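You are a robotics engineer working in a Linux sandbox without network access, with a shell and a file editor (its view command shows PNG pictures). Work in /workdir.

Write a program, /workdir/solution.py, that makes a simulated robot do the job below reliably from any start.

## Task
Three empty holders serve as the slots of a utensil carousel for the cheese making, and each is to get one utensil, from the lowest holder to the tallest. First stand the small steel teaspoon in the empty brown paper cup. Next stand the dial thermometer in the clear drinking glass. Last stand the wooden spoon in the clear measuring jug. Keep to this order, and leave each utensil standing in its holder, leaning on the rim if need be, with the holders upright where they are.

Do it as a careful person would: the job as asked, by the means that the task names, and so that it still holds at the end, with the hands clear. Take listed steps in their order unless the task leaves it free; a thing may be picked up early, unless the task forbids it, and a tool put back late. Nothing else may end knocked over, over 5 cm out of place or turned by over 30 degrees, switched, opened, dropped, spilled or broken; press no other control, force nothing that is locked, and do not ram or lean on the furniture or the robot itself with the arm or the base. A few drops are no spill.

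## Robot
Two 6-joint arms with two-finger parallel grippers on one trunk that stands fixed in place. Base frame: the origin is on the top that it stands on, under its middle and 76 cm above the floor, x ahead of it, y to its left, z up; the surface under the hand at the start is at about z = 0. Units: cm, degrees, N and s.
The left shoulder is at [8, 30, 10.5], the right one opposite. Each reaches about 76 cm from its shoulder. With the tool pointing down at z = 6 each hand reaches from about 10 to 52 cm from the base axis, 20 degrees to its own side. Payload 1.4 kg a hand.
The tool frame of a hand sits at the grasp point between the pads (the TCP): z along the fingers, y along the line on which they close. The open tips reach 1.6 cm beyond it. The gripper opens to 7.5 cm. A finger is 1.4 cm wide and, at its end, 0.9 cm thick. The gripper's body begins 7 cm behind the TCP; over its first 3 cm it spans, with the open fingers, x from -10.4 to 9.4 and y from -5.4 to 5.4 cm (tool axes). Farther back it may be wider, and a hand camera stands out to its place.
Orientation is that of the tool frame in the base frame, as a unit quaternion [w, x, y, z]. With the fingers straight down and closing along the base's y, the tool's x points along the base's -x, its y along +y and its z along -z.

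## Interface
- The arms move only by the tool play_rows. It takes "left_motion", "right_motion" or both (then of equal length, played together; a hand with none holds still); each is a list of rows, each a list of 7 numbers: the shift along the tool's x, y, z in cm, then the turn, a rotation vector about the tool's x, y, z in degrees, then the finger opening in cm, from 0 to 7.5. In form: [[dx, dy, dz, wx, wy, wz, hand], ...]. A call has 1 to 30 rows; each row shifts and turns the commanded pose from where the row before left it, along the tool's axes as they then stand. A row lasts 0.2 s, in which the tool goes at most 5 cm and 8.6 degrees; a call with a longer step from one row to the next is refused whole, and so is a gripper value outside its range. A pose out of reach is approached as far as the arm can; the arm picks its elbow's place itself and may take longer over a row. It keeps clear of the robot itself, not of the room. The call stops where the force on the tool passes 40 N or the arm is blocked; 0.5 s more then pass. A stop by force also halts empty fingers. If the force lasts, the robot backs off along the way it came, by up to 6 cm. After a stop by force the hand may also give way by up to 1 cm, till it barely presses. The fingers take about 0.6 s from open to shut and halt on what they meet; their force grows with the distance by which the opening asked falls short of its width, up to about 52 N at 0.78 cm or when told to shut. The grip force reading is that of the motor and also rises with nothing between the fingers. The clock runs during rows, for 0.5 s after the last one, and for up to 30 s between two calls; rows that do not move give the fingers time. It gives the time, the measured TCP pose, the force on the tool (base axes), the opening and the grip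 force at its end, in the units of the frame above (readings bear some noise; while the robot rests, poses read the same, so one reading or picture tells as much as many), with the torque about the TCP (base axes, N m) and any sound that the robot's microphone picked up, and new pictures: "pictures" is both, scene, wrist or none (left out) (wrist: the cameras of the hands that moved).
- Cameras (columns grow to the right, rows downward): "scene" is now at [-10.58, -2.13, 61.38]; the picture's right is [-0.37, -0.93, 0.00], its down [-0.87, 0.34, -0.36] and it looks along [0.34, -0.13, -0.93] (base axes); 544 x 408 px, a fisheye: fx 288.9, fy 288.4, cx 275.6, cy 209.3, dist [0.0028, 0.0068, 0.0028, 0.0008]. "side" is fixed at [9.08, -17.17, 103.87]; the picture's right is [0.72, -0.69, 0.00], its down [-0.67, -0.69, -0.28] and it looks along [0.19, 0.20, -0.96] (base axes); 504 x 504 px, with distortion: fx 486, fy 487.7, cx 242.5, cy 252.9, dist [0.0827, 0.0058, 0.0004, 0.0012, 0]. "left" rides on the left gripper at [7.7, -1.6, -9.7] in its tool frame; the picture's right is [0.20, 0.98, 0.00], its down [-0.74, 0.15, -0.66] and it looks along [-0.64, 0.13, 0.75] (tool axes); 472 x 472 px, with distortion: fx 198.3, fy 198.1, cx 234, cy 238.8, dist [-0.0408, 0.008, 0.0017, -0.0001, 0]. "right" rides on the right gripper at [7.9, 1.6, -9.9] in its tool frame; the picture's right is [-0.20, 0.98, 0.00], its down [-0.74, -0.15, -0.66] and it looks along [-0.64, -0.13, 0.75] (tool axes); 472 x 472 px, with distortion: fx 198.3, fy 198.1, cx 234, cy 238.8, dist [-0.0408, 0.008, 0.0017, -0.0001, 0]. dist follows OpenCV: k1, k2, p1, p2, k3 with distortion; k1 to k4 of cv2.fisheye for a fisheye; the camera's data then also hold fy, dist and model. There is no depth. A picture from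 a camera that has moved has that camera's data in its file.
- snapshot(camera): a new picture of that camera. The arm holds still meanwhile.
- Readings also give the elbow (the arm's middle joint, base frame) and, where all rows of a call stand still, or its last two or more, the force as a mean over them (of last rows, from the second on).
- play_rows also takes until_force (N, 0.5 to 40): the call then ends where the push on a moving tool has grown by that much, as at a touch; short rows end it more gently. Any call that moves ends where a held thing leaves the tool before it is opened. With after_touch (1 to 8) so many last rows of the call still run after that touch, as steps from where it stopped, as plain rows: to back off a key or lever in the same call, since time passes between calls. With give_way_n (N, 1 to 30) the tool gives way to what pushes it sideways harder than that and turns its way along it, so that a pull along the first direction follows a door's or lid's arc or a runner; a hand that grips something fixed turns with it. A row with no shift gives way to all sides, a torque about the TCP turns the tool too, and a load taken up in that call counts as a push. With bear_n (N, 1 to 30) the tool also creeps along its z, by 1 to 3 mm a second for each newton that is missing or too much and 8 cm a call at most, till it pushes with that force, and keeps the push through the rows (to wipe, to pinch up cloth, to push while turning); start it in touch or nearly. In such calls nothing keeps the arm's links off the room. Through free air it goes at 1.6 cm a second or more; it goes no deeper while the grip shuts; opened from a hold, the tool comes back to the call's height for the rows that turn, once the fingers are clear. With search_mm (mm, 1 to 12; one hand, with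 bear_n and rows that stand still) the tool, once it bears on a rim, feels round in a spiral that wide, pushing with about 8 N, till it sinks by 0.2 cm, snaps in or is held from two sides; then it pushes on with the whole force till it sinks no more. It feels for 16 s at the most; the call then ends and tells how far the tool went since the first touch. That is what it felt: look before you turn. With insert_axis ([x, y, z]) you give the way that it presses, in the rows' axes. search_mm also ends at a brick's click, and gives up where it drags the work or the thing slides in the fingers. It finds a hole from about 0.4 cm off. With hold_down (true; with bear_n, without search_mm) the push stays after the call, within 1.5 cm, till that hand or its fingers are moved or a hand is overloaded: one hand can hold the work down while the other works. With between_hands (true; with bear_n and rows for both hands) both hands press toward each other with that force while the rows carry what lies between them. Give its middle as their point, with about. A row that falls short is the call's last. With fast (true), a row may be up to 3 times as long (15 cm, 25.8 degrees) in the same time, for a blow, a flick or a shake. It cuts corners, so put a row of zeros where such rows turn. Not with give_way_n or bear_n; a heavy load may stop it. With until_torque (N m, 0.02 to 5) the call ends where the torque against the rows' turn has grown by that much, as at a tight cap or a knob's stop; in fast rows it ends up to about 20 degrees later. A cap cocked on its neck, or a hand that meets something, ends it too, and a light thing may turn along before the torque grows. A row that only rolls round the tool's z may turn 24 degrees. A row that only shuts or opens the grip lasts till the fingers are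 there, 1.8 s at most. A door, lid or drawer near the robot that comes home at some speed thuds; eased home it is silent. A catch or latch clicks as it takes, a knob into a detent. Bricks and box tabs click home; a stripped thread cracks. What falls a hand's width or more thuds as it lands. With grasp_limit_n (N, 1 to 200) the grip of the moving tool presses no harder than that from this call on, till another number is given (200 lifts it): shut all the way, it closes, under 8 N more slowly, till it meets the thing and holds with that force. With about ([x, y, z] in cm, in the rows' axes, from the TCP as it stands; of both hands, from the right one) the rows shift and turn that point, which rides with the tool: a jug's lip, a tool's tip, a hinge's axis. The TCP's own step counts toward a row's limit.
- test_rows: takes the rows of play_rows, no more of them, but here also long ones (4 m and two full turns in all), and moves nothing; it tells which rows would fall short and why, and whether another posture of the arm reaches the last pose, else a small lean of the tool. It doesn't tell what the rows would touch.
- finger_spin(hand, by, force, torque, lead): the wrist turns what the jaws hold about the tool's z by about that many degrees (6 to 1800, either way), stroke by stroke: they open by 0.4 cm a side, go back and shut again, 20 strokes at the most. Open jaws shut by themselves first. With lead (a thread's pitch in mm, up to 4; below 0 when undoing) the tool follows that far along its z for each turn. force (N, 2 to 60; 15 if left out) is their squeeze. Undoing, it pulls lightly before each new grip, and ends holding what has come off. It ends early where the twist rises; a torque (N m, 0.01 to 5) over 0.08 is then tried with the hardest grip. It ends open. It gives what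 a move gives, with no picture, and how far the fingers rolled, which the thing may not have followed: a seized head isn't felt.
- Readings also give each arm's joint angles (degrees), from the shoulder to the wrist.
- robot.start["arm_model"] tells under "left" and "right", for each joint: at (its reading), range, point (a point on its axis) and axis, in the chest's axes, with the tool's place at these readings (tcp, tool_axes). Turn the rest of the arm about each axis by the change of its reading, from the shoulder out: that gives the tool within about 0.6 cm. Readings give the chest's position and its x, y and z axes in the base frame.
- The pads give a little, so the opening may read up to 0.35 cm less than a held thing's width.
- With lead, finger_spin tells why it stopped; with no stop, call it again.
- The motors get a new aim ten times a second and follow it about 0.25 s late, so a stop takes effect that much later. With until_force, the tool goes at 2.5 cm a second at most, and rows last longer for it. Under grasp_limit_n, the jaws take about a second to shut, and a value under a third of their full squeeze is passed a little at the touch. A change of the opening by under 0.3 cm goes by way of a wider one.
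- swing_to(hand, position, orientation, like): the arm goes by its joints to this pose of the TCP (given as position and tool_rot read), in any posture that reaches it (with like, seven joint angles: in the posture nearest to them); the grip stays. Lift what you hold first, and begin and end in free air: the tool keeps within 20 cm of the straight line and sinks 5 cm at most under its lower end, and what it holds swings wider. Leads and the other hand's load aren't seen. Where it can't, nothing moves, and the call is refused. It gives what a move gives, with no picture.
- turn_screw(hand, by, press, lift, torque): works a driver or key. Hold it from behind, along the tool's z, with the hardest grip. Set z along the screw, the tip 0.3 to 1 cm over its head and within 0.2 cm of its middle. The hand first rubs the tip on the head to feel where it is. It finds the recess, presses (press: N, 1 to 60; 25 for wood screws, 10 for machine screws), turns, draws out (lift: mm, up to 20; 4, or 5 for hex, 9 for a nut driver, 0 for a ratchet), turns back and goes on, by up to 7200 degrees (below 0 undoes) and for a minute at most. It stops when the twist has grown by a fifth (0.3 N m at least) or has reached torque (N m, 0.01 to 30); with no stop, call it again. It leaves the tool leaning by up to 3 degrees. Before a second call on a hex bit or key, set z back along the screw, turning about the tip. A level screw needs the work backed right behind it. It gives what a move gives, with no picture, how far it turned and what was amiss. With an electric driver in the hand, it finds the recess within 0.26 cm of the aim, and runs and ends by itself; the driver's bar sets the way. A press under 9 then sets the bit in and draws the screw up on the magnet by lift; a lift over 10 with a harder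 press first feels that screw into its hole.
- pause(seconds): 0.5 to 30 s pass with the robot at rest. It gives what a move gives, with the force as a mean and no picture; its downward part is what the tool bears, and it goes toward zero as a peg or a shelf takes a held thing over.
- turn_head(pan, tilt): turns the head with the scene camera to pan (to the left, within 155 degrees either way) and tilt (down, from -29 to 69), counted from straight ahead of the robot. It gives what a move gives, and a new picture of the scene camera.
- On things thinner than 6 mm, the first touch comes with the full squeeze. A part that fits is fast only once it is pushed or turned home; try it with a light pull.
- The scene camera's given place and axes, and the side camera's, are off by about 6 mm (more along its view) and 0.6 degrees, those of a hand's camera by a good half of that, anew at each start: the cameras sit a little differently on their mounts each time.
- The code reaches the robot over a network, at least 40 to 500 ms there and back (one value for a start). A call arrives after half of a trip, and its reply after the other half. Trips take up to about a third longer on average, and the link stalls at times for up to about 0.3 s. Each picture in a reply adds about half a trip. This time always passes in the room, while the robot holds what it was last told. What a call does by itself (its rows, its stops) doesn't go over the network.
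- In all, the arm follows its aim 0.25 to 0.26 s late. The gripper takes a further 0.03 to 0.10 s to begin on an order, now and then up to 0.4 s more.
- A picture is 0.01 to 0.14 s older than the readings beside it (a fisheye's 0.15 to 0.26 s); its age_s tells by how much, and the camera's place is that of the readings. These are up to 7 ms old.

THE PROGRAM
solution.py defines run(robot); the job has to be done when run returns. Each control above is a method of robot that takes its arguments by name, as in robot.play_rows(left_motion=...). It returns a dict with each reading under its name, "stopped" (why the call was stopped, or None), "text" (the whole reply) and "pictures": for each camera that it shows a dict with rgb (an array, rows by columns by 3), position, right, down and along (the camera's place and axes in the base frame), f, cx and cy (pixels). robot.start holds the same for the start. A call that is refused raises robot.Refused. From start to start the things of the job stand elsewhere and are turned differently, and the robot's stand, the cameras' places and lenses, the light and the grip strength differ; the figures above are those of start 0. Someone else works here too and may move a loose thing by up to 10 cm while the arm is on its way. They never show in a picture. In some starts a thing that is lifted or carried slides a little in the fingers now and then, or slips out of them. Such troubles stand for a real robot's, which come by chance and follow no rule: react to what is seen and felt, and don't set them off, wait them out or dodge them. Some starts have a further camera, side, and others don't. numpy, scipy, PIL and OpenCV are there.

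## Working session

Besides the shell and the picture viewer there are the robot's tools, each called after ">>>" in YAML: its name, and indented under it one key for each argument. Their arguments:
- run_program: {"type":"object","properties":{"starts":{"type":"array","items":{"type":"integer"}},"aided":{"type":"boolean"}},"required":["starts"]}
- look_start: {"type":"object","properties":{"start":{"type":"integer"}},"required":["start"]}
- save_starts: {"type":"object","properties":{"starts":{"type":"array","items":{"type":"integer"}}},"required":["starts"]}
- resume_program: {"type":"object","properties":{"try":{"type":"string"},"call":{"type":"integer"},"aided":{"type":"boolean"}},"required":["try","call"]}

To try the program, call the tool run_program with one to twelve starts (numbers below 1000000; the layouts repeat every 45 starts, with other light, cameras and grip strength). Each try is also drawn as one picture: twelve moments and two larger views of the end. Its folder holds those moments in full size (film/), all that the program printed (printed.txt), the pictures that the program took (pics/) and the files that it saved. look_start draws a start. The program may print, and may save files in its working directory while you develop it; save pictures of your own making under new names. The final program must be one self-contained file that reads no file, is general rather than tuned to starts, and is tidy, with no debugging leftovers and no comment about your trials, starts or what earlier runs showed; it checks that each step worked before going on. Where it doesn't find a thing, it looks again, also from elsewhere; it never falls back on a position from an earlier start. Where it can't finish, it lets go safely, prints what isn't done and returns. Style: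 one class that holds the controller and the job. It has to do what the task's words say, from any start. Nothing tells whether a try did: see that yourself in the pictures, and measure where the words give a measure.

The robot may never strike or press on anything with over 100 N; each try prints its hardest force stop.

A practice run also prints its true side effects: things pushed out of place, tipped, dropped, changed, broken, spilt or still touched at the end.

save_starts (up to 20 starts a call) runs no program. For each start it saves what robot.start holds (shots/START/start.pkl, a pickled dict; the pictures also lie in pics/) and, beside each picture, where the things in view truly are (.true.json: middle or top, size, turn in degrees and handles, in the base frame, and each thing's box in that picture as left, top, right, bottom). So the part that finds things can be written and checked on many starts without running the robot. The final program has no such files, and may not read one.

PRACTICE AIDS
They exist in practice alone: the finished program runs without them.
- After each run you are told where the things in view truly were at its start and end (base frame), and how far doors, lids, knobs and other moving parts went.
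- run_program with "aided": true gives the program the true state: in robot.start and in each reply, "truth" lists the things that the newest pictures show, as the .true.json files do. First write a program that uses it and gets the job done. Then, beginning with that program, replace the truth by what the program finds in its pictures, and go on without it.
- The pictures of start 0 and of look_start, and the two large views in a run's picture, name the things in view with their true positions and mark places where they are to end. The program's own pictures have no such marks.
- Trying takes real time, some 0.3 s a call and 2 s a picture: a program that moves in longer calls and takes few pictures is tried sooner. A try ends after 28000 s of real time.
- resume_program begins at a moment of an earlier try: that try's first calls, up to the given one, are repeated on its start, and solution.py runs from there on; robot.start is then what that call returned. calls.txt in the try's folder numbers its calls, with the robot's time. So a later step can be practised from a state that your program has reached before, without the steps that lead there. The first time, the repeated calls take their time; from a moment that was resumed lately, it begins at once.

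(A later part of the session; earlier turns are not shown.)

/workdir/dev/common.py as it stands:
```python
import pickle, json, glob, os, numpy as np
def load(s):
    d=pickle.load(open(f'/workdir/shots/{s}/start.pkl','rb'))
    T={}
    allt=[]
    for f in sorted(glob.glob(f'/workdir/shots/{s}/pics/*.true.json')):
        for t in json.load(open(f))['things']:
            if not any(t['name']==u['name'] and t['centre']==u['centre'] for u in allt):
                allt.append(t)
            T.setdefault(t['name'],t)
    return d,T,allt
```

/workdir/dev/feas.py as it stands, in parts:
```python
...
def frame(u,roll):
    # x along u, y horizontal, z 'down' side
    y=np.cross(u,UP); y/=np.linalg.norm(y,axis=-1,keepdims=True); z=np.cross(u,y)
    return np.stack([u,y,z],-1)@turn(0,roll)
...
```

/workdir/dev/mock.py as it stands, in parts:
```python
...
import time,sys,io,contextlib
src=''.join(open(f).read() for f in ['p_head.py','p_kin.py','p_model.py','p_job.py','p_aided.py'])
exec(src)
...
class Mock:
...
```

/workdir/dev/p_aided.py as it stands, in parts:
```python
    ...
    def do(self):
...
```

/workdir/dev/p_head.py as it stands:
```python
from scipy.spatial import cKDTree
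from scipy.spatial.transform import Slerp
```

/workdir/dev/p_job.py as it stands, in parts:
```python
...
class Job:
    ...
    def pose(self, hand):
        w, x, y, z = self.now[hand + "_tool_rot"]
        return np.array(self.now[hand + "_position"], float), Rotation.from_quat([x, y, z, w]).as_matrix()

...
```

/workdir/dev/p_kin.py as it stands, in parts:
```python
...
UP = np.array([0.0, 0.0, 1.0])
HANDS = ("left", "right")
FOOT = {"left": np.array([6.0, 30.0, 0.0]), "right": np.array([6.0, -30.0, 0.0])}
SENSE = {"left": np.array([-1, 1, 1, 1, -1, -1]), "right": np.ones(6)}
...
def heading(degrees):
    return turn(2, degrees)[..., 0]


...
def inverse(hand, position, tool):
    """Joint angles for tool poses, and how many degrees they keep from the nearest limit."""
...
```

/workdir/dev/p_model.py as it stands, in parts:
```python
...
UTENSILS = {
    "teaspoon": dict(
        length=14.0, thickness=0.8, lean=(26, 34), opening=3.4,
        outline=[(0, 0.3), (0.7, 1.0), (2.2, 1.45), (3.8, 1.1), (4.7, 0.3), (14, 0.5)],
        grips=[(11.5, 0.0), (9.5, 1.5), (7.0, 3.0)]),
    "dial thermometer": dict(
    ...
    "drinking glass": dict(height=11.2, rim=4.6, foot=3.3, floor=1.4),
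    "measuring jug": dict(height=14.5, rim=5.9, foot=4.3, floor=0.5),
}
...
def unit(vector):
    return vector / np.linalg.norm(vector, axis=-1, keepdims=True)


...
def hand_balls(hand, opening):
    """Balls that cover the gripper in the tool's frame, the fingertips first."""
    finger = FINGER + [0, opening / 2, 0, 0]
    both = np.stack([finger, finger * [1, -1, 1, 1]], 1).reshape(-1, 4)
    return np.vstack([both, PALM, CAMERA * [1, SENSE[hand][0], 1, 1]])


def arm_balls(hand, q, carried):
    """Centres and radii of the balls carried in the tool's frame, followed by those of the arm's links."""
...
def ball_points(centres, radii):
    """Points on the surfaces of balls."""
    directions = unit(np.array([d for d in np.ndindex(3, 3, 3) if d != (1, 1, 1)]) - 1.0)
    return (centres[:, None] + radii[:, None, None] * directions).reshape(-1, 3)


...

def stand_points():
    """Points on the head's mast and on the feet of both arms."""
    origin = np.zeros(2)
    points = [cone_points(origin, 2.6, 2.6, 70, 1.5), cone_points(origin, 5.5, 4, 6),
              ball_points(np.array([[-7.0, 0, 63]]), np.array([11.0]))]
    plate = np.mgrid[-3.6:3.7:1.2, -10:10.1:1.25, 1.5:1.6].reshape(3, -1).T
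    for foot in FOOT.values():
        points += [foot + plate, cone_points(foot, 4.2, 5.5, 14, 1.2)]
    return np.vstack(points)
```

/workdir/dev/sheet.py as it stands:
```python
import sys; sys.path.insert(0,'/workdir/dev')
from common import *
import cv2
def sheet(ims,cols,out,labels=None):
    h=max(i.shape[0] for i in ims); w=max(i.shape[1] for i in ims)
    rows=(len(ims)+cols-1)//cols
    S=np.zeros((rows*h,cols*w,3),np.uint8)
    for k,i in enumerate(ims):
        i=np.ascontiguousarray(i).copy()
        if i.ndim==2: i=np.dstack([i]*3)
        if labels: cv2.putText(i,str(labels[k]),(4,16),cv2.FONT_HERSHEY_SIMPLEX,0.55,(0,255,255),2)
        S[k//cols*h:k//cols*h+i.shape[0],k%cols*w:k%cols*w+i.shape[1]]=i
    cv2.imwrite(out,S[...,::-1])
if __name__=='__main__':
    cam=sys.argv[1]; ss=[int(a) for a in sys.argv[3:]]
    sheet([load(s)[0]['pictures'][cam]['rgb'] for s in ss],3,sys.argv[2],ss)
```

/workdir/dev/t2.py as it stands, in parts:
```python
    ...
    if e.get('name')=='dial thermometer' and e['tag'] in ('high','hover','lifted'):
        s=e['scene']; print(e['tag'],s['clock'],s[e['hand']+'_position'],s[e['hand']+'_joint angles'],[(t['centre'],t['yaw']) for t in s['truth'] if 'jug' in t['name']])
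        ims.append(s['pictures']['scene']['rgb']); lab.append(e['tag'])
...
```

View /workdir/view/a.png

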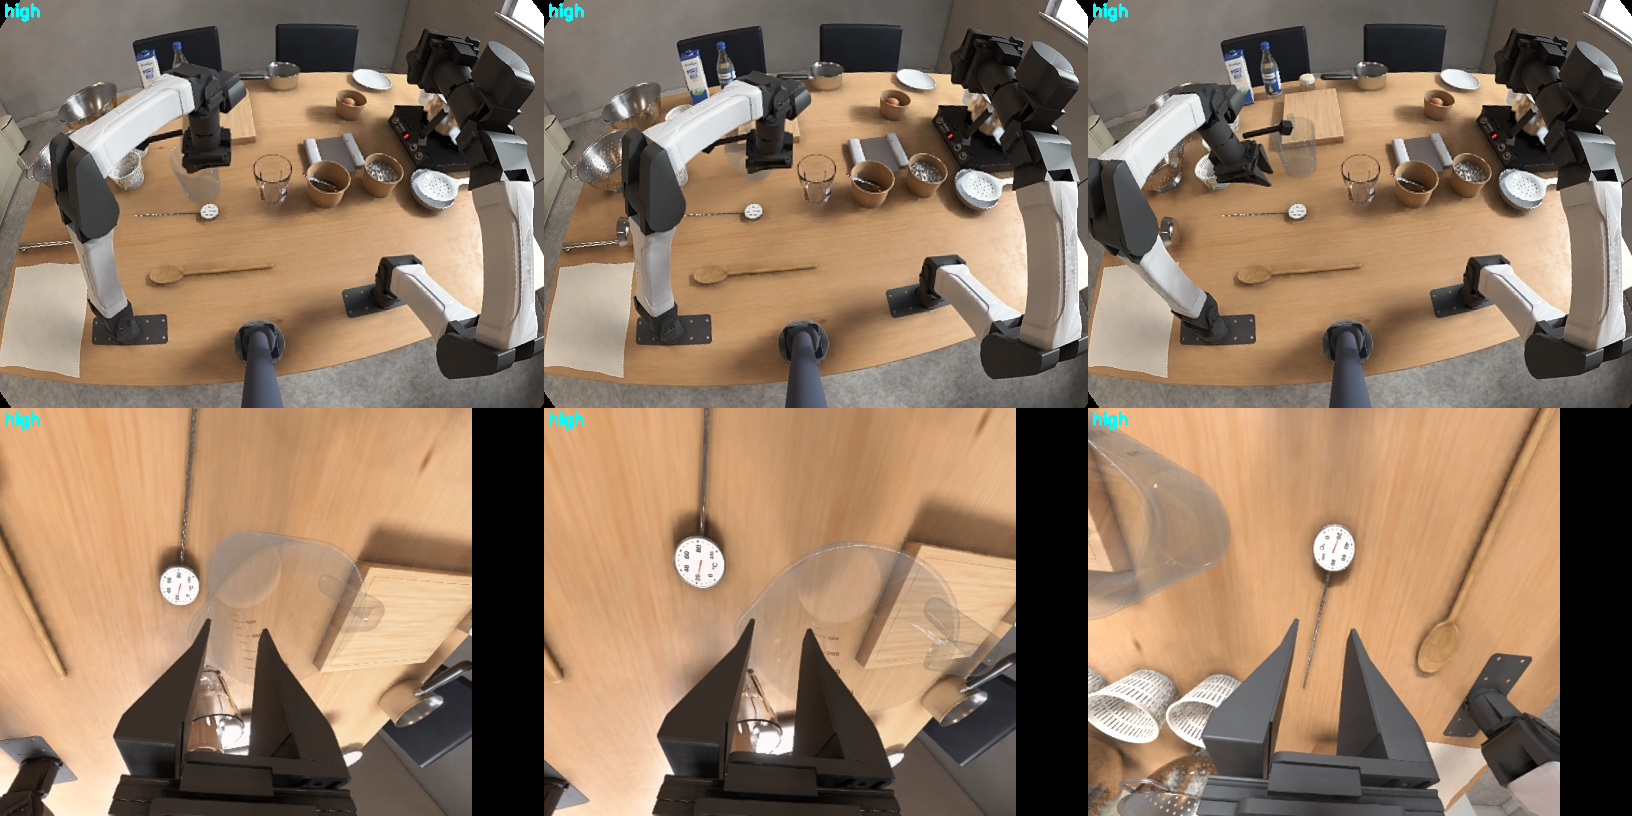

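```bash
cd /workdir/dev; cat > t3.py <<'E'
from mock import *
m=Mock(1); j=Job(m)
orig=j.rows_along
def ra(hand,positions,tools,stride):
    rows=orig(hand,positions,tools,stride)
    if hand=='left' and j.current=='teaspoon' and 'teaspoon' in j.standing and not hasattr(j,'done'):
        j.done=1
        p,R=j.pose(hand)
        for r in rows:
            p=p+R@r[:3]; R=R@Rotation.from_rotvec(r[3:6],degrees=True).as_matrix()
            print(p,R[:,2],inverse(hand,p,R)[0])
    return rows
j.rows_along=ra
with contextlib.redirect_stdout(sys.stderr): j.do()
E
python3 t3.py 2>&1 | grep -v -e '^teas' -e '^dial' -e '^wood' | head -30; ls ../runs/008_start1/film
```

```text
[32.3 33.3 44. ] [1.  0.1 0.1] [  6.6 -45.8 108.7  19.9  -0.2   1.6]
[34.1 32.5 42.5] [1.  0.1 0. ] [  3.9 -41.5 106.2  23.6  -0.7   4.8]
[35.7 31.6 40.9] [ 1.   0.  -0.1] [  1.2 -37.3 103.8  27.2  -1.2   8. ]
[37.1 30.6 39.3] [ 1.   0.  -0.2] [ -1.4 -33.2 101.4  30.8  -1.6  11.1]
[38.3 29.5 37.7] [ 1.  -0.  -0.2] [ -3.9 -29.2  99.   34.3  -2.1  14.1]
[39.3 28.3 36. ] [ 0.9 -0.1 -0.3] [ -6.4 -25.2  96.7  37.7  -2.5  17. ]
[40.2 27.  34.4] [ 0.9 -0.1 -0.4] [ -8.9 -21.3  94.4  41.1  -3.   19.9]
[40.9 25.8 32.8] [ 0.9 -0.1 -0.5] [-11.3 -17.5  92.1  44.4  -3.4  22.8]
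[41.4 24.5 31.2] [ 0.8 -0.1 -0.6] [-13.7 -13.7  89.9  47.7  -3.8  25.6]
[41.8 23.2 29.7] [ 0.8 -0.1 -0.6] [-16.  -10.   87.7  50.9  -4.2  28.4]
[42.  21.8 28.1] [ 0.7 -0.2 -0.7] [-18.4  -6.3  85.6  54.1  -4.6  31.2]
[42.1 20.5 26.6] [ 0.7 -0.2 -0.7] [-20.7  -2.7  83.4  57.3  -5.   33.9]
[42.1 19.2 25.1] [ 0.6 -0.1 -0.8] [-23.    0.9  81.3  60.4  -5.4  36.6]
[42.  18.  23.7] [ 0.5 -0.1 -0.8] [-25.2   4.5  79.2  63.5  -5.8  39.3]
[41.8 16.7 22.3] [ 0.5 -0.1 -0.9] [-27.4   8.   77.2  66.5  -6.2  41.9]
[41.5 15.5 20.9] [ 0.4 -0.1 -0.9] [-29.7  11.6  75.1  69.6  -6.6  44.5]
[41.1 14.3 19.6] [ 0.3 -0.1 -0.9] [-31.9  15.   73.1  72.6  -7.   47.1]
[40.6 13.2 18.3] [ 0.3 -0.  -1. ] [-34.1  18.5  71.   75.6  -7.4  49.7]
[40.1 12.1 17.1] [ 0.2  0.  -1. ] [-36.2  21.9  69.   78.6  -7.8  52.3]
[39.4 11.  15.8] [ 0.2  0.  -1. ] [-38.4  25.4  67.   81.5  -8.1  54.8]
[39.1 10.5 15.2] [ 0.1  0.1 -1. ] [-39.5  27.1  66.   83.   -8.3  56.1]
00_0s.png
01_12s.png
02_23s.png
03_35s.png
04_49s.png
05_70s.png
06_95s.png
07_114s.png
08_128s.png
09_145s.png
10_163s.png
11_178s.png
```

```bash
cd /workdir/dev; cat > t4.py <<'E'
from common import *
import sys
exec(open('p_head.py').read()+open('p_kin.py').read()+open('p_model.py').read())
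np.set_printoptions(precision=1,suppress=True,linewidth=200)
def true_line(t):
    L=UTENSILS[t['name']]['length']; c=np.array(t['centre'],float)
    # tilt = angle of the thing's z from vertical; pitch from height span
    span=t['foot_top_z'][1]-t['foot_top_z'][0]
    return c,span
for r in sys.argv[1:]:
    L=pickle.load(open(f'/workdir/runs/{r}/log.pkl','rb'))
    for e in L:
        if e.get('held') and e['tag'] in ('lifted','over','in'):
            s=e['scene']; h=e['hand']; name,(off,ax)=e['held']
            t=[t for t in s['truth'] if t['name']==name]
            if not t: continue
            t=t[0]
            w,x,y,z=s[h+'_tool_rot']; R=Rotation.from_quat([x,y,z,w]).as_matrix(); p=np.array(s[h+'_position'])
            F=R@ax.T; end=p-F@off; Ln=UTENSILS[name]['length']; mid=end-F[:,0]*Ln/2
            err=np.array(t['centre'])-mid
            print(r[-7:],name[:4],h[0],e['tag'][:4],'d%.0f'%-off[0],'w',s[h+'_grip_width'],'mid err(ut frame)',err@F,'yaw %.0f/%.0f'%(t['yaw'],np.degrees(np.arctan2(F[1,0],F[0,0]))),'tilt %.0f/%.0f'%(t['tilt'],np.degrees(np.arccos(-F[2,2]))),'z',t['foot_top_z'],'%.1f %.1f'%(end[2],end[2]-F[2,0]*Ln))
E
python3 t4.py 008_start0 008_start1 008_start4 008_start5 008_start6
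```

```text
_start0 teas r lift d12 w 0.0 mid err(ut frame) [-8.  -0.8  3.7] yaw 56/56 tilt 18/0 z [-0.4, 1.9] 4.4 4.4
_start0 teas r over d12 w 0.0 mid err(ut frame) [11.6 26.2  2.9] yaw 56/-71 tilt 18/65 z [-0.4, 1.9] 10.1 22.6
_start0 teas r in d12 w 0.0 mid err(ut frame) [ 4.2 24.3 -1.6] yaw 56/-72 tilt 18/66 z [-0.4, 1.9] 1.2 13.8
_start0 dial l lift d18 w 0.24 mid err(ut frame) [ 0.  -0.4  0.6] yaw 87/85 tilt 0/0 z [3.0, 4.4] 4.3 4.3
_start0 dial l over d18 w 0.24 mid err(ut frame) [ 0.  -0.8  0.3] yaw 64/60 tilt 69/70 z [11.8, 35.3] 13.2 34.8
_start0 dial l in d18 w 0.24 mid err(ut frame) [ 0.4 -0.3 -0.2] yaw 64/61 tilt 67/71 z [0.4, 23.6] 1.6 23.2
_start0 wood l lift d24 w 1.06 mid err(ut frame) [-0.  -0.4 -0.2] yaw -98/-100 tilt 1/0 z [3.8, 5.6] 4.5 4.5
_start0 wood l over d24 w 1.06 mid err(ut frame) [-0.  -0.4 -0.2] yaw 176/168 tilt 78/77 z [16.3, 45.9] 16.5 45.6
_start0 wood l in d24 w 1.06 mid err(ut frame) [ 0.2 -0.4 -0.4] yaw 175/167 tilt 78/77 z [0.6, 30.2] 1.0 30.1
_start1 teas r lift d12 w 0.7 mid err(ut frame) [ 0.   0.1 -0. ] yaw 90/88 tilt 1/0 z [3.8, 5.3] 4.5 4.5
_start1 teas r over d12 w 0.7 mid err(ut frame) [-0.2  0.3  0.1] yaw -82/-83 tilt 65/66 z [9.7, 23.3] 10.1 22.7
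_start1 teas r in d12 w 0.7 mid err(ut frame) [-0.2  0.3  0.1] yaw -83/-84 tilt 65/66 z [0.7, 14.2] 1.1 13.7
_start1 dial l lift d17 w 0.23 mid err(ut frame) [-0.1 -0.1 -0. ] yaw 84/84 tilt 0/0 z [3.6, 4.9] 4.3 4.2
_start1 dial l over d17 w 0.23 mid err(ut frame) [-0.2 -0.7  0.6] yaw 107/109 tilt 64/62 z [12.7, 35.2] 13.3 34.9
_start1 dial l in d17 w 0.23 mid err(ut frame) [-0.1 -0.9  0.2] yaw 107/108 tilt 61/62 z [1.3, 23.5] 1.6 23.2
_start1 wood l lift d24 w 1.1 mid err(ut frame) [-0.1 -0.6  0.5] yaw 88/88 tilt 5/0 z [2.6, 5.2] 4.3 4.5
_start1 wood l over d24 w 1.1 mid err(ut frame) [ 0.1 -0.4  0.1] yaw 57/63 tilt 81/80 z [15.8, 45.9] 16.4 45.5
_start1 wood l in d24 w 1.1 mid err(ut frame) [ 0.2 -0.3 -0.2] yaw 54/60 tilt 82/81 z [0.1, 30.3] 0.8 30.0
_start4 teas r lift d9 w 0.01 mid err(ut frame) [-5.  -3.3  3.8] yaw 170/172 tilt 13/1 z [-0.3, 1.8] 4.5 4.5
_start4 teas r lift d9 w 0.62 mid err(ut frame) [-0.   0.5 -0.6] yaw 166/170 tilt 1/0 z [4.3, 5.8] 4.4 4.5
_start4 teas r lift d12 w 0.15 mid err(ut frame) [-0.   1.3  0.2] yaw -98/-93 tilt 86/0 z [1.7, 5.9] 4.0 4.1
_start4 teas r over d12 w 0.15 mid err(ut frame) [ 0.4  0.6 -1.5] yaw 156/168 tilt 95/64 z [10.1, 23.4] 10.2 22.7
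_start4 teas r in d12 w 0.15 mid err(ut frame) [ 0.4  0.6 -1.5] yaw 156/169 tilt 95/64 z [1.0, 14.4] 1.1 13.7
_start4 dial l lift d18 w 0.2 mid err(ut frame) [-0.1 -0.1  0.5] yaw -90/-90 tilt 0/0 z [3.2, 4.4] 4.3 4.3
_start4 dial l over d18 w 0.2 mid err(ut frame) [1.5 0.7 0.5] yaw -116/-108 tilt 68/70 z [10.7, 34.1] 13.4 34.9
_start4 dial l in d18 w 0.2 mid err(ut frame) [1.4 0.6 0.4] yaw -113/-103 tilt 65/72 z [0.6, 23.5] 2.8 24.2
_start4 wood r lift d23 w 1.1 mid err(ut frame) [-0.   1.8  0.1] yaw -73/-69 tilt 4/0 z [3.1, 5.1] 4.1 4.2
_start4 wood r over d23 w 1.1 mid err(ut frame) [-0.1  2.2 -1. ] yaw -56/-51 tilt 84/85 z [15.6, 45.9] 16.4 45.5
_start4 wood r in d23 w 1.1 mid err(ut frame) [-0.1  1.7 -1.2] yaw -49/-46 tilt 86/86 z [0.1, 30.4] 0.9 30.1
_start5 teas r lift d12 w 0.72 mid err(ut frame) [-6.9 -0.8 -0.3] yaw -117/-106 tilt 97/0 z [2.4, 6.6] 4.2 4.2
_start5 teas r over d12 w 0.72 mid err(ut frame) [-6.8 -0.4 -0.6] yaw -117/-97 tilt 83/64 z [16.3, 29.7] 10.3 22.9
_start5 teas r in d12 w 0.72 mid err(ut frame) [-6.8 -0.5 -0.7] yaw -116/-95 tilt 83/64 z [7.0, 20.4] 1.0 13.6
_start5 dial l lift d17 w 0.22 mid err(ut frame) [ 0.1 -0.5 -0. ] yaw 98/95 tilt 1/0 z [3.6, 5.1] 4.4 4.3
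_start5 dial l over d17 w 0.22 mid err(ut frame) [ 0.1 -0.5 -0.5] yaw 90/85 tilt 62/63 z [12.6, 35.1] 13.1 34.6
_start5 dial l in d17 w 0.22 mid err(ut frame) [ 0.2 -0.5 -0.5] yaw 90/85 tilt 62/64 z [1.2, 23.8] 1.7 23.3
_start5 wood l lift d24 w 1.1 mid err(ut frame) [ 0.  -0.7 -0.5] yaw -75/-78 tilt 2/0 z [3.8, 5.8] 4.2 4.3
_start5 wood l over d24 w 1.1 mid err(ut frame) [-0.2 -0.6 -0.4] yaw -177/169 tilt 79/77 z [16.6, 46.3] 16.7 45.8
_start5 wood l in d24 w 1.1 mid err(ut frame) [-0.1 -0.4 -0.3] yaw -178/167 tilt 79/77 z [0.8, 30.6] 1.0 30.1
_start6 teas r lift d12 w 0.79 mid err(ut frame) [ 0.  -0.1  0.2] yaw 95/96 tilt 0/0 z [3.7, 5.1] 4.6 4.5
_start6 teas r over d12 w 0.79 mid err(ut frame) [ 1.4  0.1 -0.5] yaw -85/-83 tilt 58/63 z [8.9, 21.4] 9.9 22.4
_start6 teas r in d12 w 0.77 mid err(ut frame) [ 1.4  0.  -1.1] yaw -88/-84 tilt 54/64 z [0.6, 12.8] 1.1 13.8
_start6 dial l lift d18 w 0.24 mid err(ut frame) [-0.1  0.1 -0.3] yaw -83/-80 tilt 0/0 z [4.1, 5.3] 4.5 4.4
_start6 dial l over d18 w 0.24 mid err(ut frame) [-1.3 -0.3  0.6] yaw 27/35 tilt 71/69 z [13.2, 36.0] 13.4 34.3
_start6 dial l in d18 w 0.24 mid err(ut frame) [-1.1  0.1  0.4] yaw 29/37 tilt 70/68 z [1.9, 24.6] 2.0 22.8
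_start6 wood l lift d24 w 1.08 mid err(ut frame) [-0.1  0.8 -0.3] yaw -107/-103 tilt 4/0 z [3.6, 5.7] 4.4 4.5
_start6 wood l over d24 w 1.08 mid err(ut frame) [-0.9  0.4 -0.8] yaw 157/169 tilt 72/70 z [17.1, 46.2] 16.6 44.6
_start6 wood l in d24 w 1.08 mid err(ut frame) [-0.8  0.3 -0.7] yaw 155/168 tilt 72/70 z [1.2, 30.3] 0.7 28.7
```

```bash
cd /workdir/dev; cat > t5.py <<'E'
from sheet import *
import sys
ims=[]
for r in ['008_start1','008_start5','008_start6']:
    L=pickle.load(open(f'/workdir/runs/{r}/log.pkl','rb'))
    print(L[2]['scene']['pictures'].keys(), L[3]['scene']['pictures'].keys())
    rgb=L[2]['scene']['pictures']['scene']['rgb']
    I=np.log(cv2.GaussianBlur(rgb.astype(np.float32),(0,0),0.7)+8)
    lum=I.mean(2); ch=I[...,0]-I[...,2]; hue=I[...,1]-(I[...,0]+I[...,2])/2
    g=lambda a:(cv2.Sobel(a,-1,1,0)/8,cv2.Sobel(a,-1,0,1)/8)
    gl=np.hypot(*g(lum)); gc=np.hypot(*g(ch))
    print(np.median(ch[200:300,150:400]),np.percentile(gl[200:300,150:400],[25,50,75]),np.percentile(gc[200:300,150:400],[25,50,75]))
    u=lambda a,lo,hi:(np.clip((a-lo)/(hi-lo),0,1)*255).astype(np.uint8)[60:330,20:520]
    ims+=[u(ch,0,1),u(gl,0,.06),u(gc,0,.04)]
sheet(ims,3,'/workdir/view/a.png')
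E
python3 t5.py
```

```text
dict_keys(['scene']) dict_keys(['scene', 'right'])
0.5623586 [0.00524526 0.01001765 0.02537383] [0.00379071 0.00644334 0.0118364 ]
dict_keys(['scene']) dict_keys(['scene', 'right'])
0.56559753 [0.00529164 0.01013467 0.02299013] [0.00379244 0.0064259  0.01144747]
dict_keys(['scene']) dict_keys(['scene', 'right'])
0.5687051 [0.0049539  0.01073205 0.03035589] [0.00370535 0.00644066 0.01214889]
```

View /workdir/view/a.png

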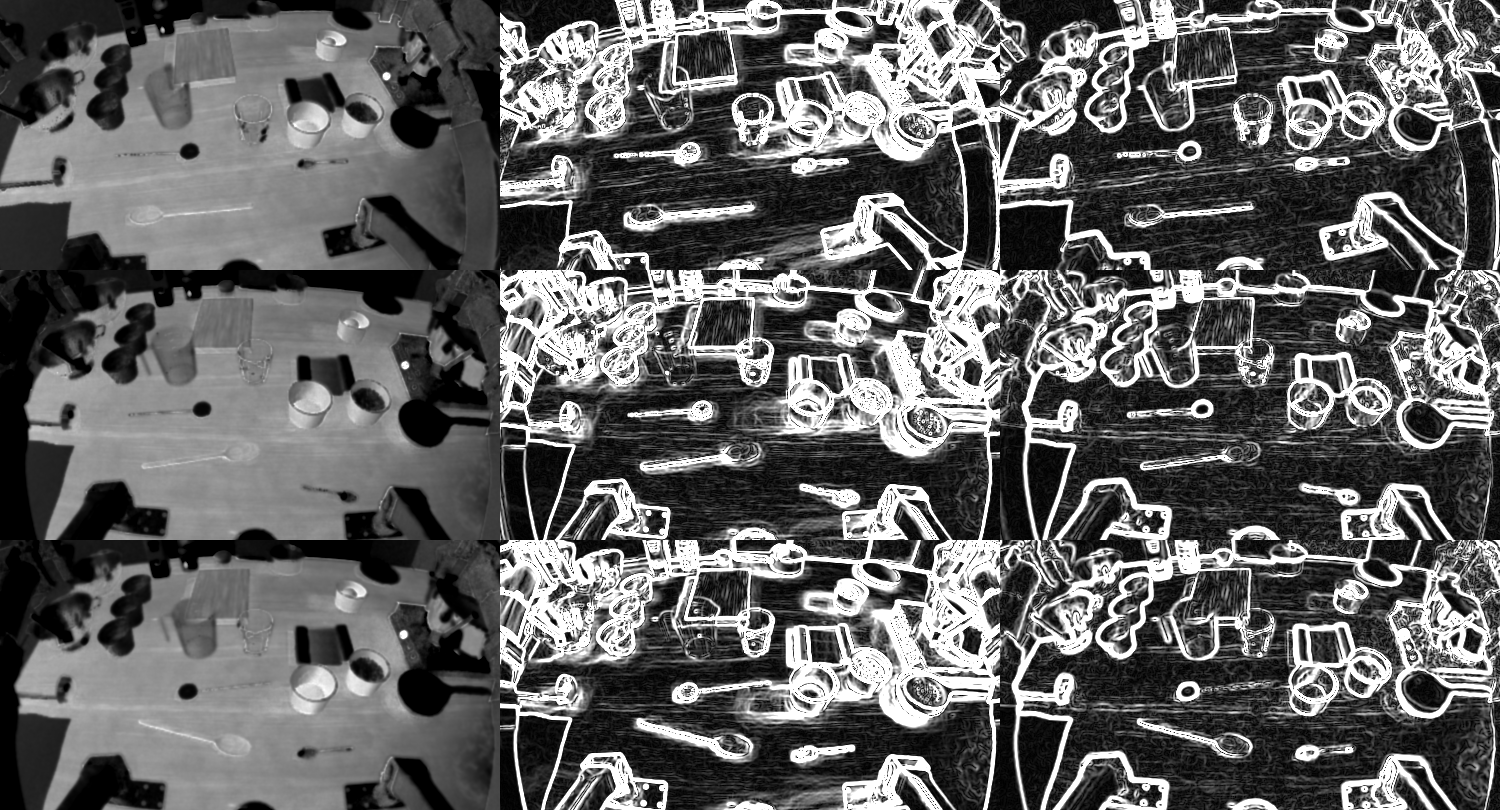

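```bash
cd /workdir/dev; cat > p_see.py <<'E'


def project(picture, points):
    """Pixel coordinates of points in the base frame."""
    axes = np.float32([picture["right"], picture["down"], picture["along"]])
    local = (np.float32(points) - np.float32(picture["position"])) @ axes.T
    off_axis = np.hypot(local[..., 0], local[..., 1]) + 1e-6
    angle = np.arctan2(off_axis, local[..., 2])
    k = [float(value) for value in picture.get("dist", [0] * 5)]
    if picture.get("model") != "fisheye":
        angle, k = np.tan(np.minimum(angle, 1.2)), [k[0], k[1], k[4], 0.0]
    square = angle * angle
    scale = angle * (1 + square * (k[0] + square * (k[1] + square * (k[2] + square * k[3])))) / off_axis
    focus = np.float32([picture["f"], picture.get("fy", picture["f"])])
    return local[..., :2] * scale[..., None] * focus + np.float32([picture["cx"], picture["cy"]])


def sample(image, pixels):
    """An image's values at rows of pixel coordinates; zero outside of it."""
    return cv2.remap(image, np.ascontiguousarray(pixels), None, cv2.INTER_LINEAR)


def blur(image, sigma):
    return cv2.GaussianBlur(image, (0, 0), sigma)


def slope(image):
    """An image's gradient as complex numbers."""
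    return (cv2.Sobel(image, -1, 1, 0) + 1j * cv2.Sobel(image, -1, 0, 1)) / 8


def study(picture, centres, radii, softness):
    """A picture together with the cues for finding things; the balls of the robot hide parts of it."""
    shown = cv2.erode(np.uint8(blur(picture["rgb"], 2).max(2) > 5), np.ones((7, 7)))
    ahead = (centres - picture["position"]) @ picture["along"] > radii
    for pixels in project(picture, ball_points(centres[ahead], 1.08 * radii[ahead])).reshape(-1, 26, 2):
        cv2.fillConvexPoly(shown, cv2.convexHull(np.int32(np.round(pixels))), 0)
    logs = np.log(blur(np.float32(picture["rgb"]), softness) + 8)
    warmth = logs[..., 0] - logs[..., 2]
    inner = tuple(slice(size // 6, -size // 6) for size in shown.shape)
    usual = np.percentile(warmth[inner][shown[inner] > 0], 65)
    wood = np.float32(np.abs(warmth / usual - 1) < 0.3) * shown
    table = (blur(warmth * wood, 20) + 0.01 * usual) / (blur(wood, 20) + 0.01)
    light, tint = slope(logs.mean(2)) * softness / 0.02, slope(warmth) * softness / 0.014
    edge = (light ** 2 + tint ** 2) / (blur(np.abs(light) ** 2 + np.abs(tint) ** 2, 2.5 * softness) + 1)
    tint = tint / np.sqrt(blur(np.abs(tint) ** 2, 2.5 * softness) + 1)
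    lines = np.dstack([edge.real, edge.imag, tint.real, tint.imag])
    return dict(picture, shown=np.float32(shown), lines=np.float32(lines * shown[..., None]),
                cool=np.float32((1 - warmth / table) * shown), logs=logs)


def line_cues(view, starts, ends):
    """For short steps of an outline: how clearly an edge runs there, and how much cooler its left side is."""
    starts, ends = project(view, starts), project(view, ends)
    x, y = np.moveaxis(unit(ends - starts + 1e-6), -1, 0)
    cues = sample(view["lines"], (starts + ends) / 2)
    return (y * y - x * x) * cues[..., 0] - 2 * x * y * cues[..., 1], x * cues[..., 3] - y * cues[..., 2]
E
sed -i '1i import cv2' p_head.py
cat > data.py <<'E'
from common import *
import cv2, time, sys
exec(''.join(open('/workdir/dev/'+f).read() for f in ['p_head.py','p_kin.py','p_model.py','p_see.py']))
np.set_printoptions(precision=2,suppress=True,linewidth=200)
def joints(now,hand): return (np.array(now[hand+'_joint angles'])[[0,1,3,4,5,6]]-[0,0,0,0,90,0])*SENSE[hand]
def robot_balls(now):
    parts=[arm_balls(h,joints(now,h),hand_balls(h,now[h+'_grip_width'])) for h in HANDS]
    C=[p[0] for p in parts]; R=[p[1] for p in parts]
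    C.append(np.array([[0,0,z] for z in np.arange(2,45,3.)])); R.append(np.full(len(C[-1]),2.6))
    for f in FOOT.values(): C.append(f+np.array([[0,0,3.],[0,0,9]])); R.append(np.array([5.,5.5]))
    return np.vstack(C),np.concatenate(R)
def truth_place(t):
    p=np.array([*t['centre'][:2],t['yaw']],float)
    if t['name']=='measuring jug': p[:2]-=1.4*heading(t['yaw'])[:2]
    return p
def cases(kind='all'):
    if kind in('all','shots'):
        for s in sorted(int(x) for x in os.listdir('/workdir/shots')):
            d,T,A=load(s); yield f's{s}',d,T
    if kind in('all','logs'):
        for f in sorted(glob.glob('/workdir/runs/*/log.pkl')):
            if f.split('/')[3]<'007': continue
            for i,e in enumerate(pickle.load(open(f,'rb'))):
                if e['tag']=='survey' and 'truth' in e['scene']:
                    yield f.split('/')[3][1:].replace('_start','_')+f'.{i}',e['scene'],{t['name']:t for t in e['scene']['truth']}
def mkview(now,cam='scene',soft=0.7): return study(now['pictures'][cam],*robot_balls(now),soft)
E
cat > t6.py <<'E'
from data import *
from sheet import sheet
ims=[]
for k,(n,d,T) in enumerate(cases('logs')):
    if k in(2,7):
        t0=time.time(); v=mkview(d); print(time.time()-t0)
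        u=lambda a,lo,hi:(np.clip((a-lo)/(hi-lo),0,1)*255).astype(np.uint8)
        ims+=[np.uint8(v['rgb']*(0.4+0.6*v['shown'][...,None])+[60,0,0]*(1-v['shown'][...,None])),u(v['cool'],-.5,1),u(np.hypot(v['lines'][...,0],v['lines'][...,1]),0,2.5)]
sheet(ims,3,'/workdir/view/a.png')
E
python3 t6.py
```

```text
0.26180291175842285
0.25377488136291504
```

View /workdir/view/a.png

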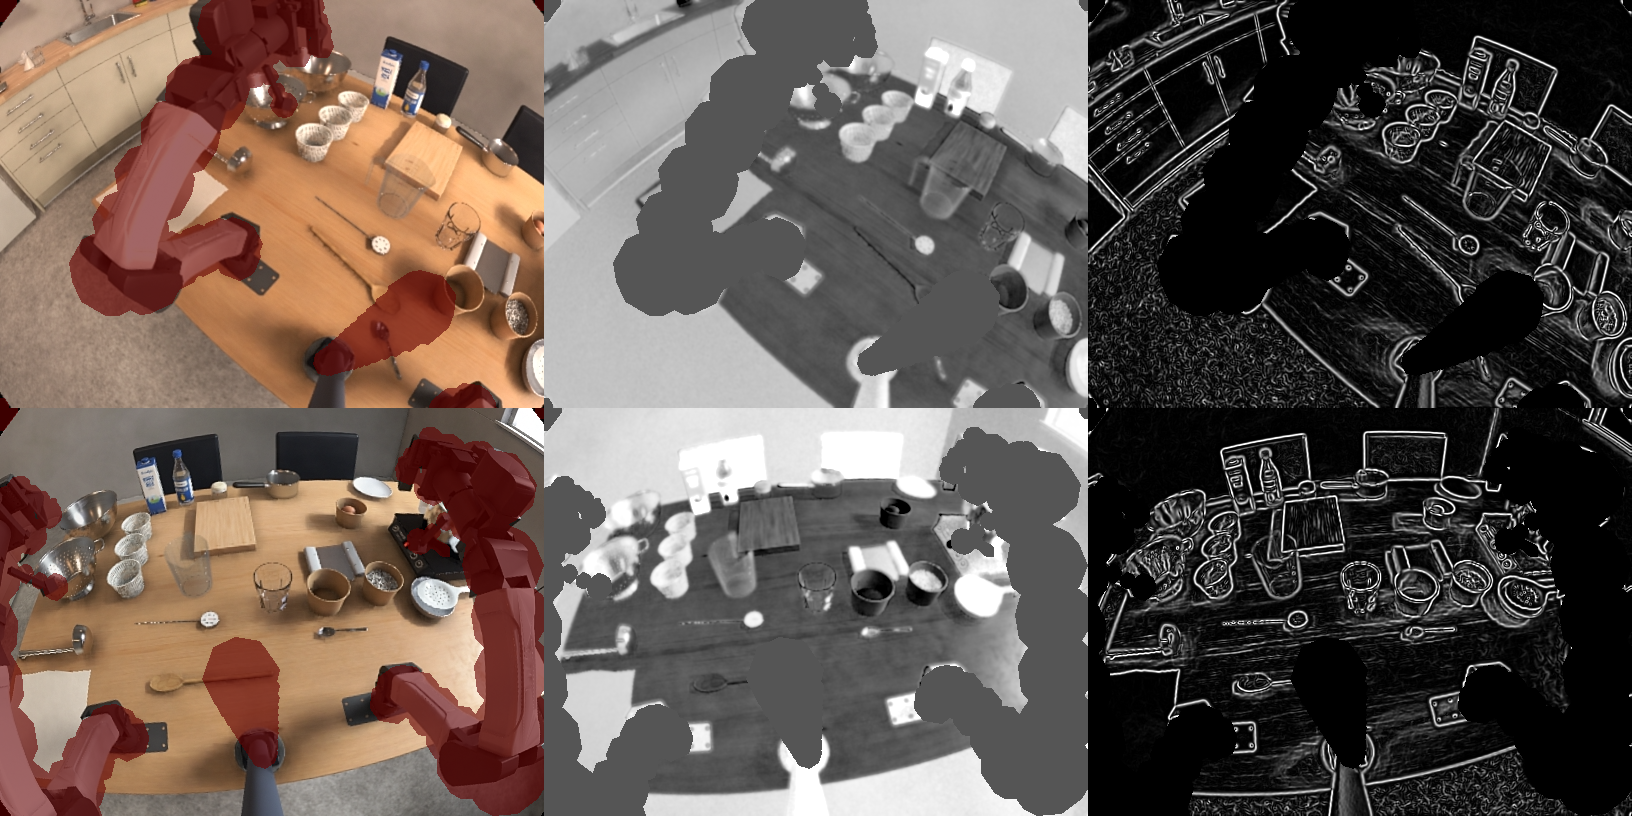

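```bash
cd /workdir/dev; cat > t6.py <<'E'
from data import *
from sheet import sheet
ims=[]
def draw(p):
    im=p['rgb'].copy()
    for z in range(0,56,5):
        for x,c in((-z*0.3,(255,0,0)),):
            ring=np.array([x,0,z])+2.6*heading(np.arange(0,360,20.))
            cv2.polylines(im,[np.int32(project(p,ring))],True,c,1)
    return im
for s in (0,25,7):
    d,T,A=load(s); p=d['pictures']['side']; print(p['position'], d['pictures']['scene']['position'],d['head pan, tilt']); ims.append(draw(p))
im=cv2.imread('/workdir/runs/008_start1/film/00_0s.png')[...,::-1]; print(im.shape); ims.append(cv2.resize(im,(504,int(504*im.shape[0]/im.shape[1]))))
L=pickle.load(open(f'/workdir/runs/008_start0/log.pkl','rb'))
ims.append(draw(L[3]['scene']['pictures']['right'])); ims.append(draw(L[0]['scene']['pictures']['scene'])[:,40:])
sheet(ims,3,'/workdir/view/a.png')
E
python3 t6.py
```

```text
[  9.08 -17.17 103.87] [-10.58  -2.13  61.38] [-21.5, 68.7]
[ 19.31  -4.99 108.83] [-10.28   1.91  61.54] [18.5, 67.2]
[  2.68  17.49 102.78] [-8.66  1.12 62.85] [8.7, 56.0]
(400, 640, 3)
```

View /workdir/view/a.png

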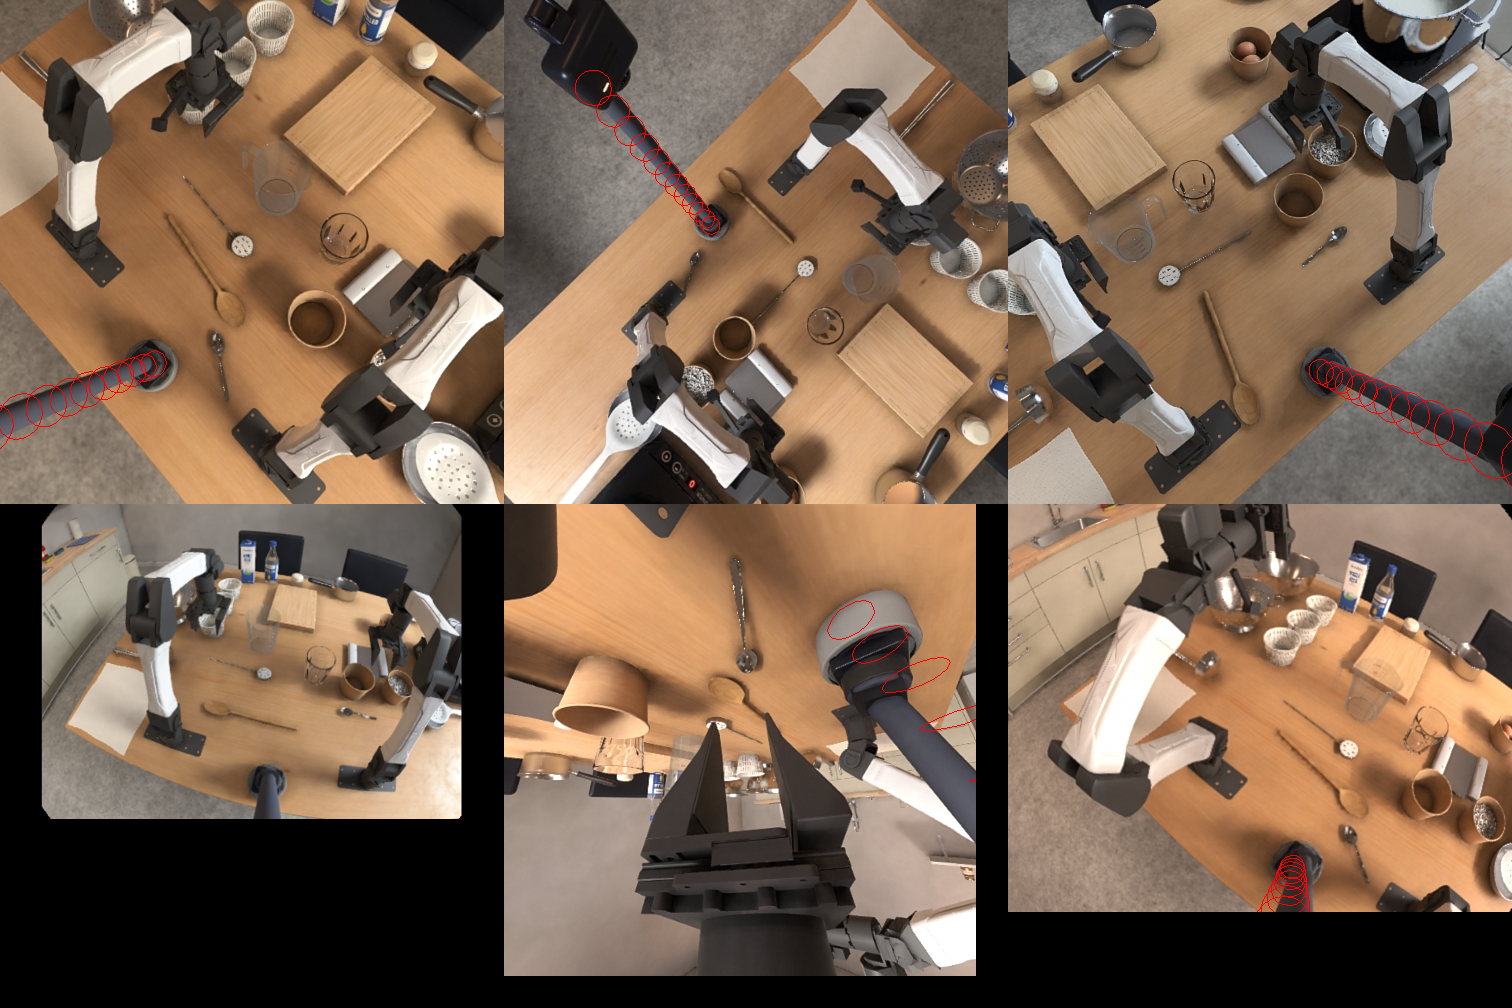

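```bash
cd /workdir/dev; python3 - <<'E'
s=open('p_model.py').read()
s=s[:s.index('def stand_points')]+'''def stand_balls():
    """Centres and radii of balls that cover the head, its leaning mast and the feet of both arms."""
    balls = [(0, 0, 1.5, 4.7), (0, 0, 5.5, 3.7), (-15, 0, 62, 10)] + [(2.4 - 0.3 * z, 0, z, 2.5) for z in range(9, 55, 3)]
    for x, y, _ in FOOT.values():
        balls += [(x, y, 3, 4.8), (x, y, 9, 5.5)]
        balls += [(x + dx, y + dy, -0.2, 1.8) for dx in (-2.2, 0, 2.2) for dy in np.linspace(-8.5, 8.5, 8)]
    return np.array(balls)[:, :3], np.array(balls)[:, 3]
'''
open('p_model.py','w').write(s)
s=open('p_job.py').read().replace('stand_points()','ball_points(*stand_balls())'); open('p_job.py','w').write(s)
s=open('data.py').read()
a=s.index('    C.append(np.array([[0,0,z]'); b=s.index('    return np.vstack(C)')
s=s[:a]+'    c,r=stand_balls(); C.append(c); R.append(r)\n'+s[b:]
open('data.py','w').write(s)
E
cat > t7.py <<'E'
# rectified patches of utensils from wrist pictures, with the model outline
from data import *
from sheet import sheet
ims=[]
for name in UTENSILS:
  k=0
  for r in ['008_start0','008_start1','008_start5','008_start6']:
    for e in pickle.load(open(f'/workdir/runs/{r}/log.pkl','rb')):
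        if e['tag']=='survey' and e['scene']['head pan, tilt'][0]<1 and k<3:
            t=[t for t in e['scene']['truth'] if t['name']==name][0]
            v=mkview(e['scene']); L=UTENSILS[name]['length']; res=0.05
            a=np.arange(-17,17,res); b=np.arange(-4,4,res)
            d=heading(t['yaw']); P=np.array([*t['centre'][:2],0.5])+a[None,:,None]*d+b[:,None,None]*np.cross(UP,d)
            uv=project(v,P); im=cv2.remap(v['rgb'],uv,None,cv2.INTER_CUBIC)
            c=np.uint8(np.clip(sample(v['cool'],uv)*170+85,0,255)); c=np.dstack([c]*3)
            o=np.array(UTENSILS[name]['outline']); pts=np.r_[o,o[::-1]*[1,-1]]; pts=np.c_[(L/2-pts[:,0]+17)/res,(pts[:,1]+4)/res]
            cv2.polylines(c,[np.int32(pts)],True,(255,0,0),1)
            ims+=[im,c]; k+=1; break
sheet(ims,2,'/workdir/view/a.png')
E
python3 t7.py
```

```text
(no output)
```

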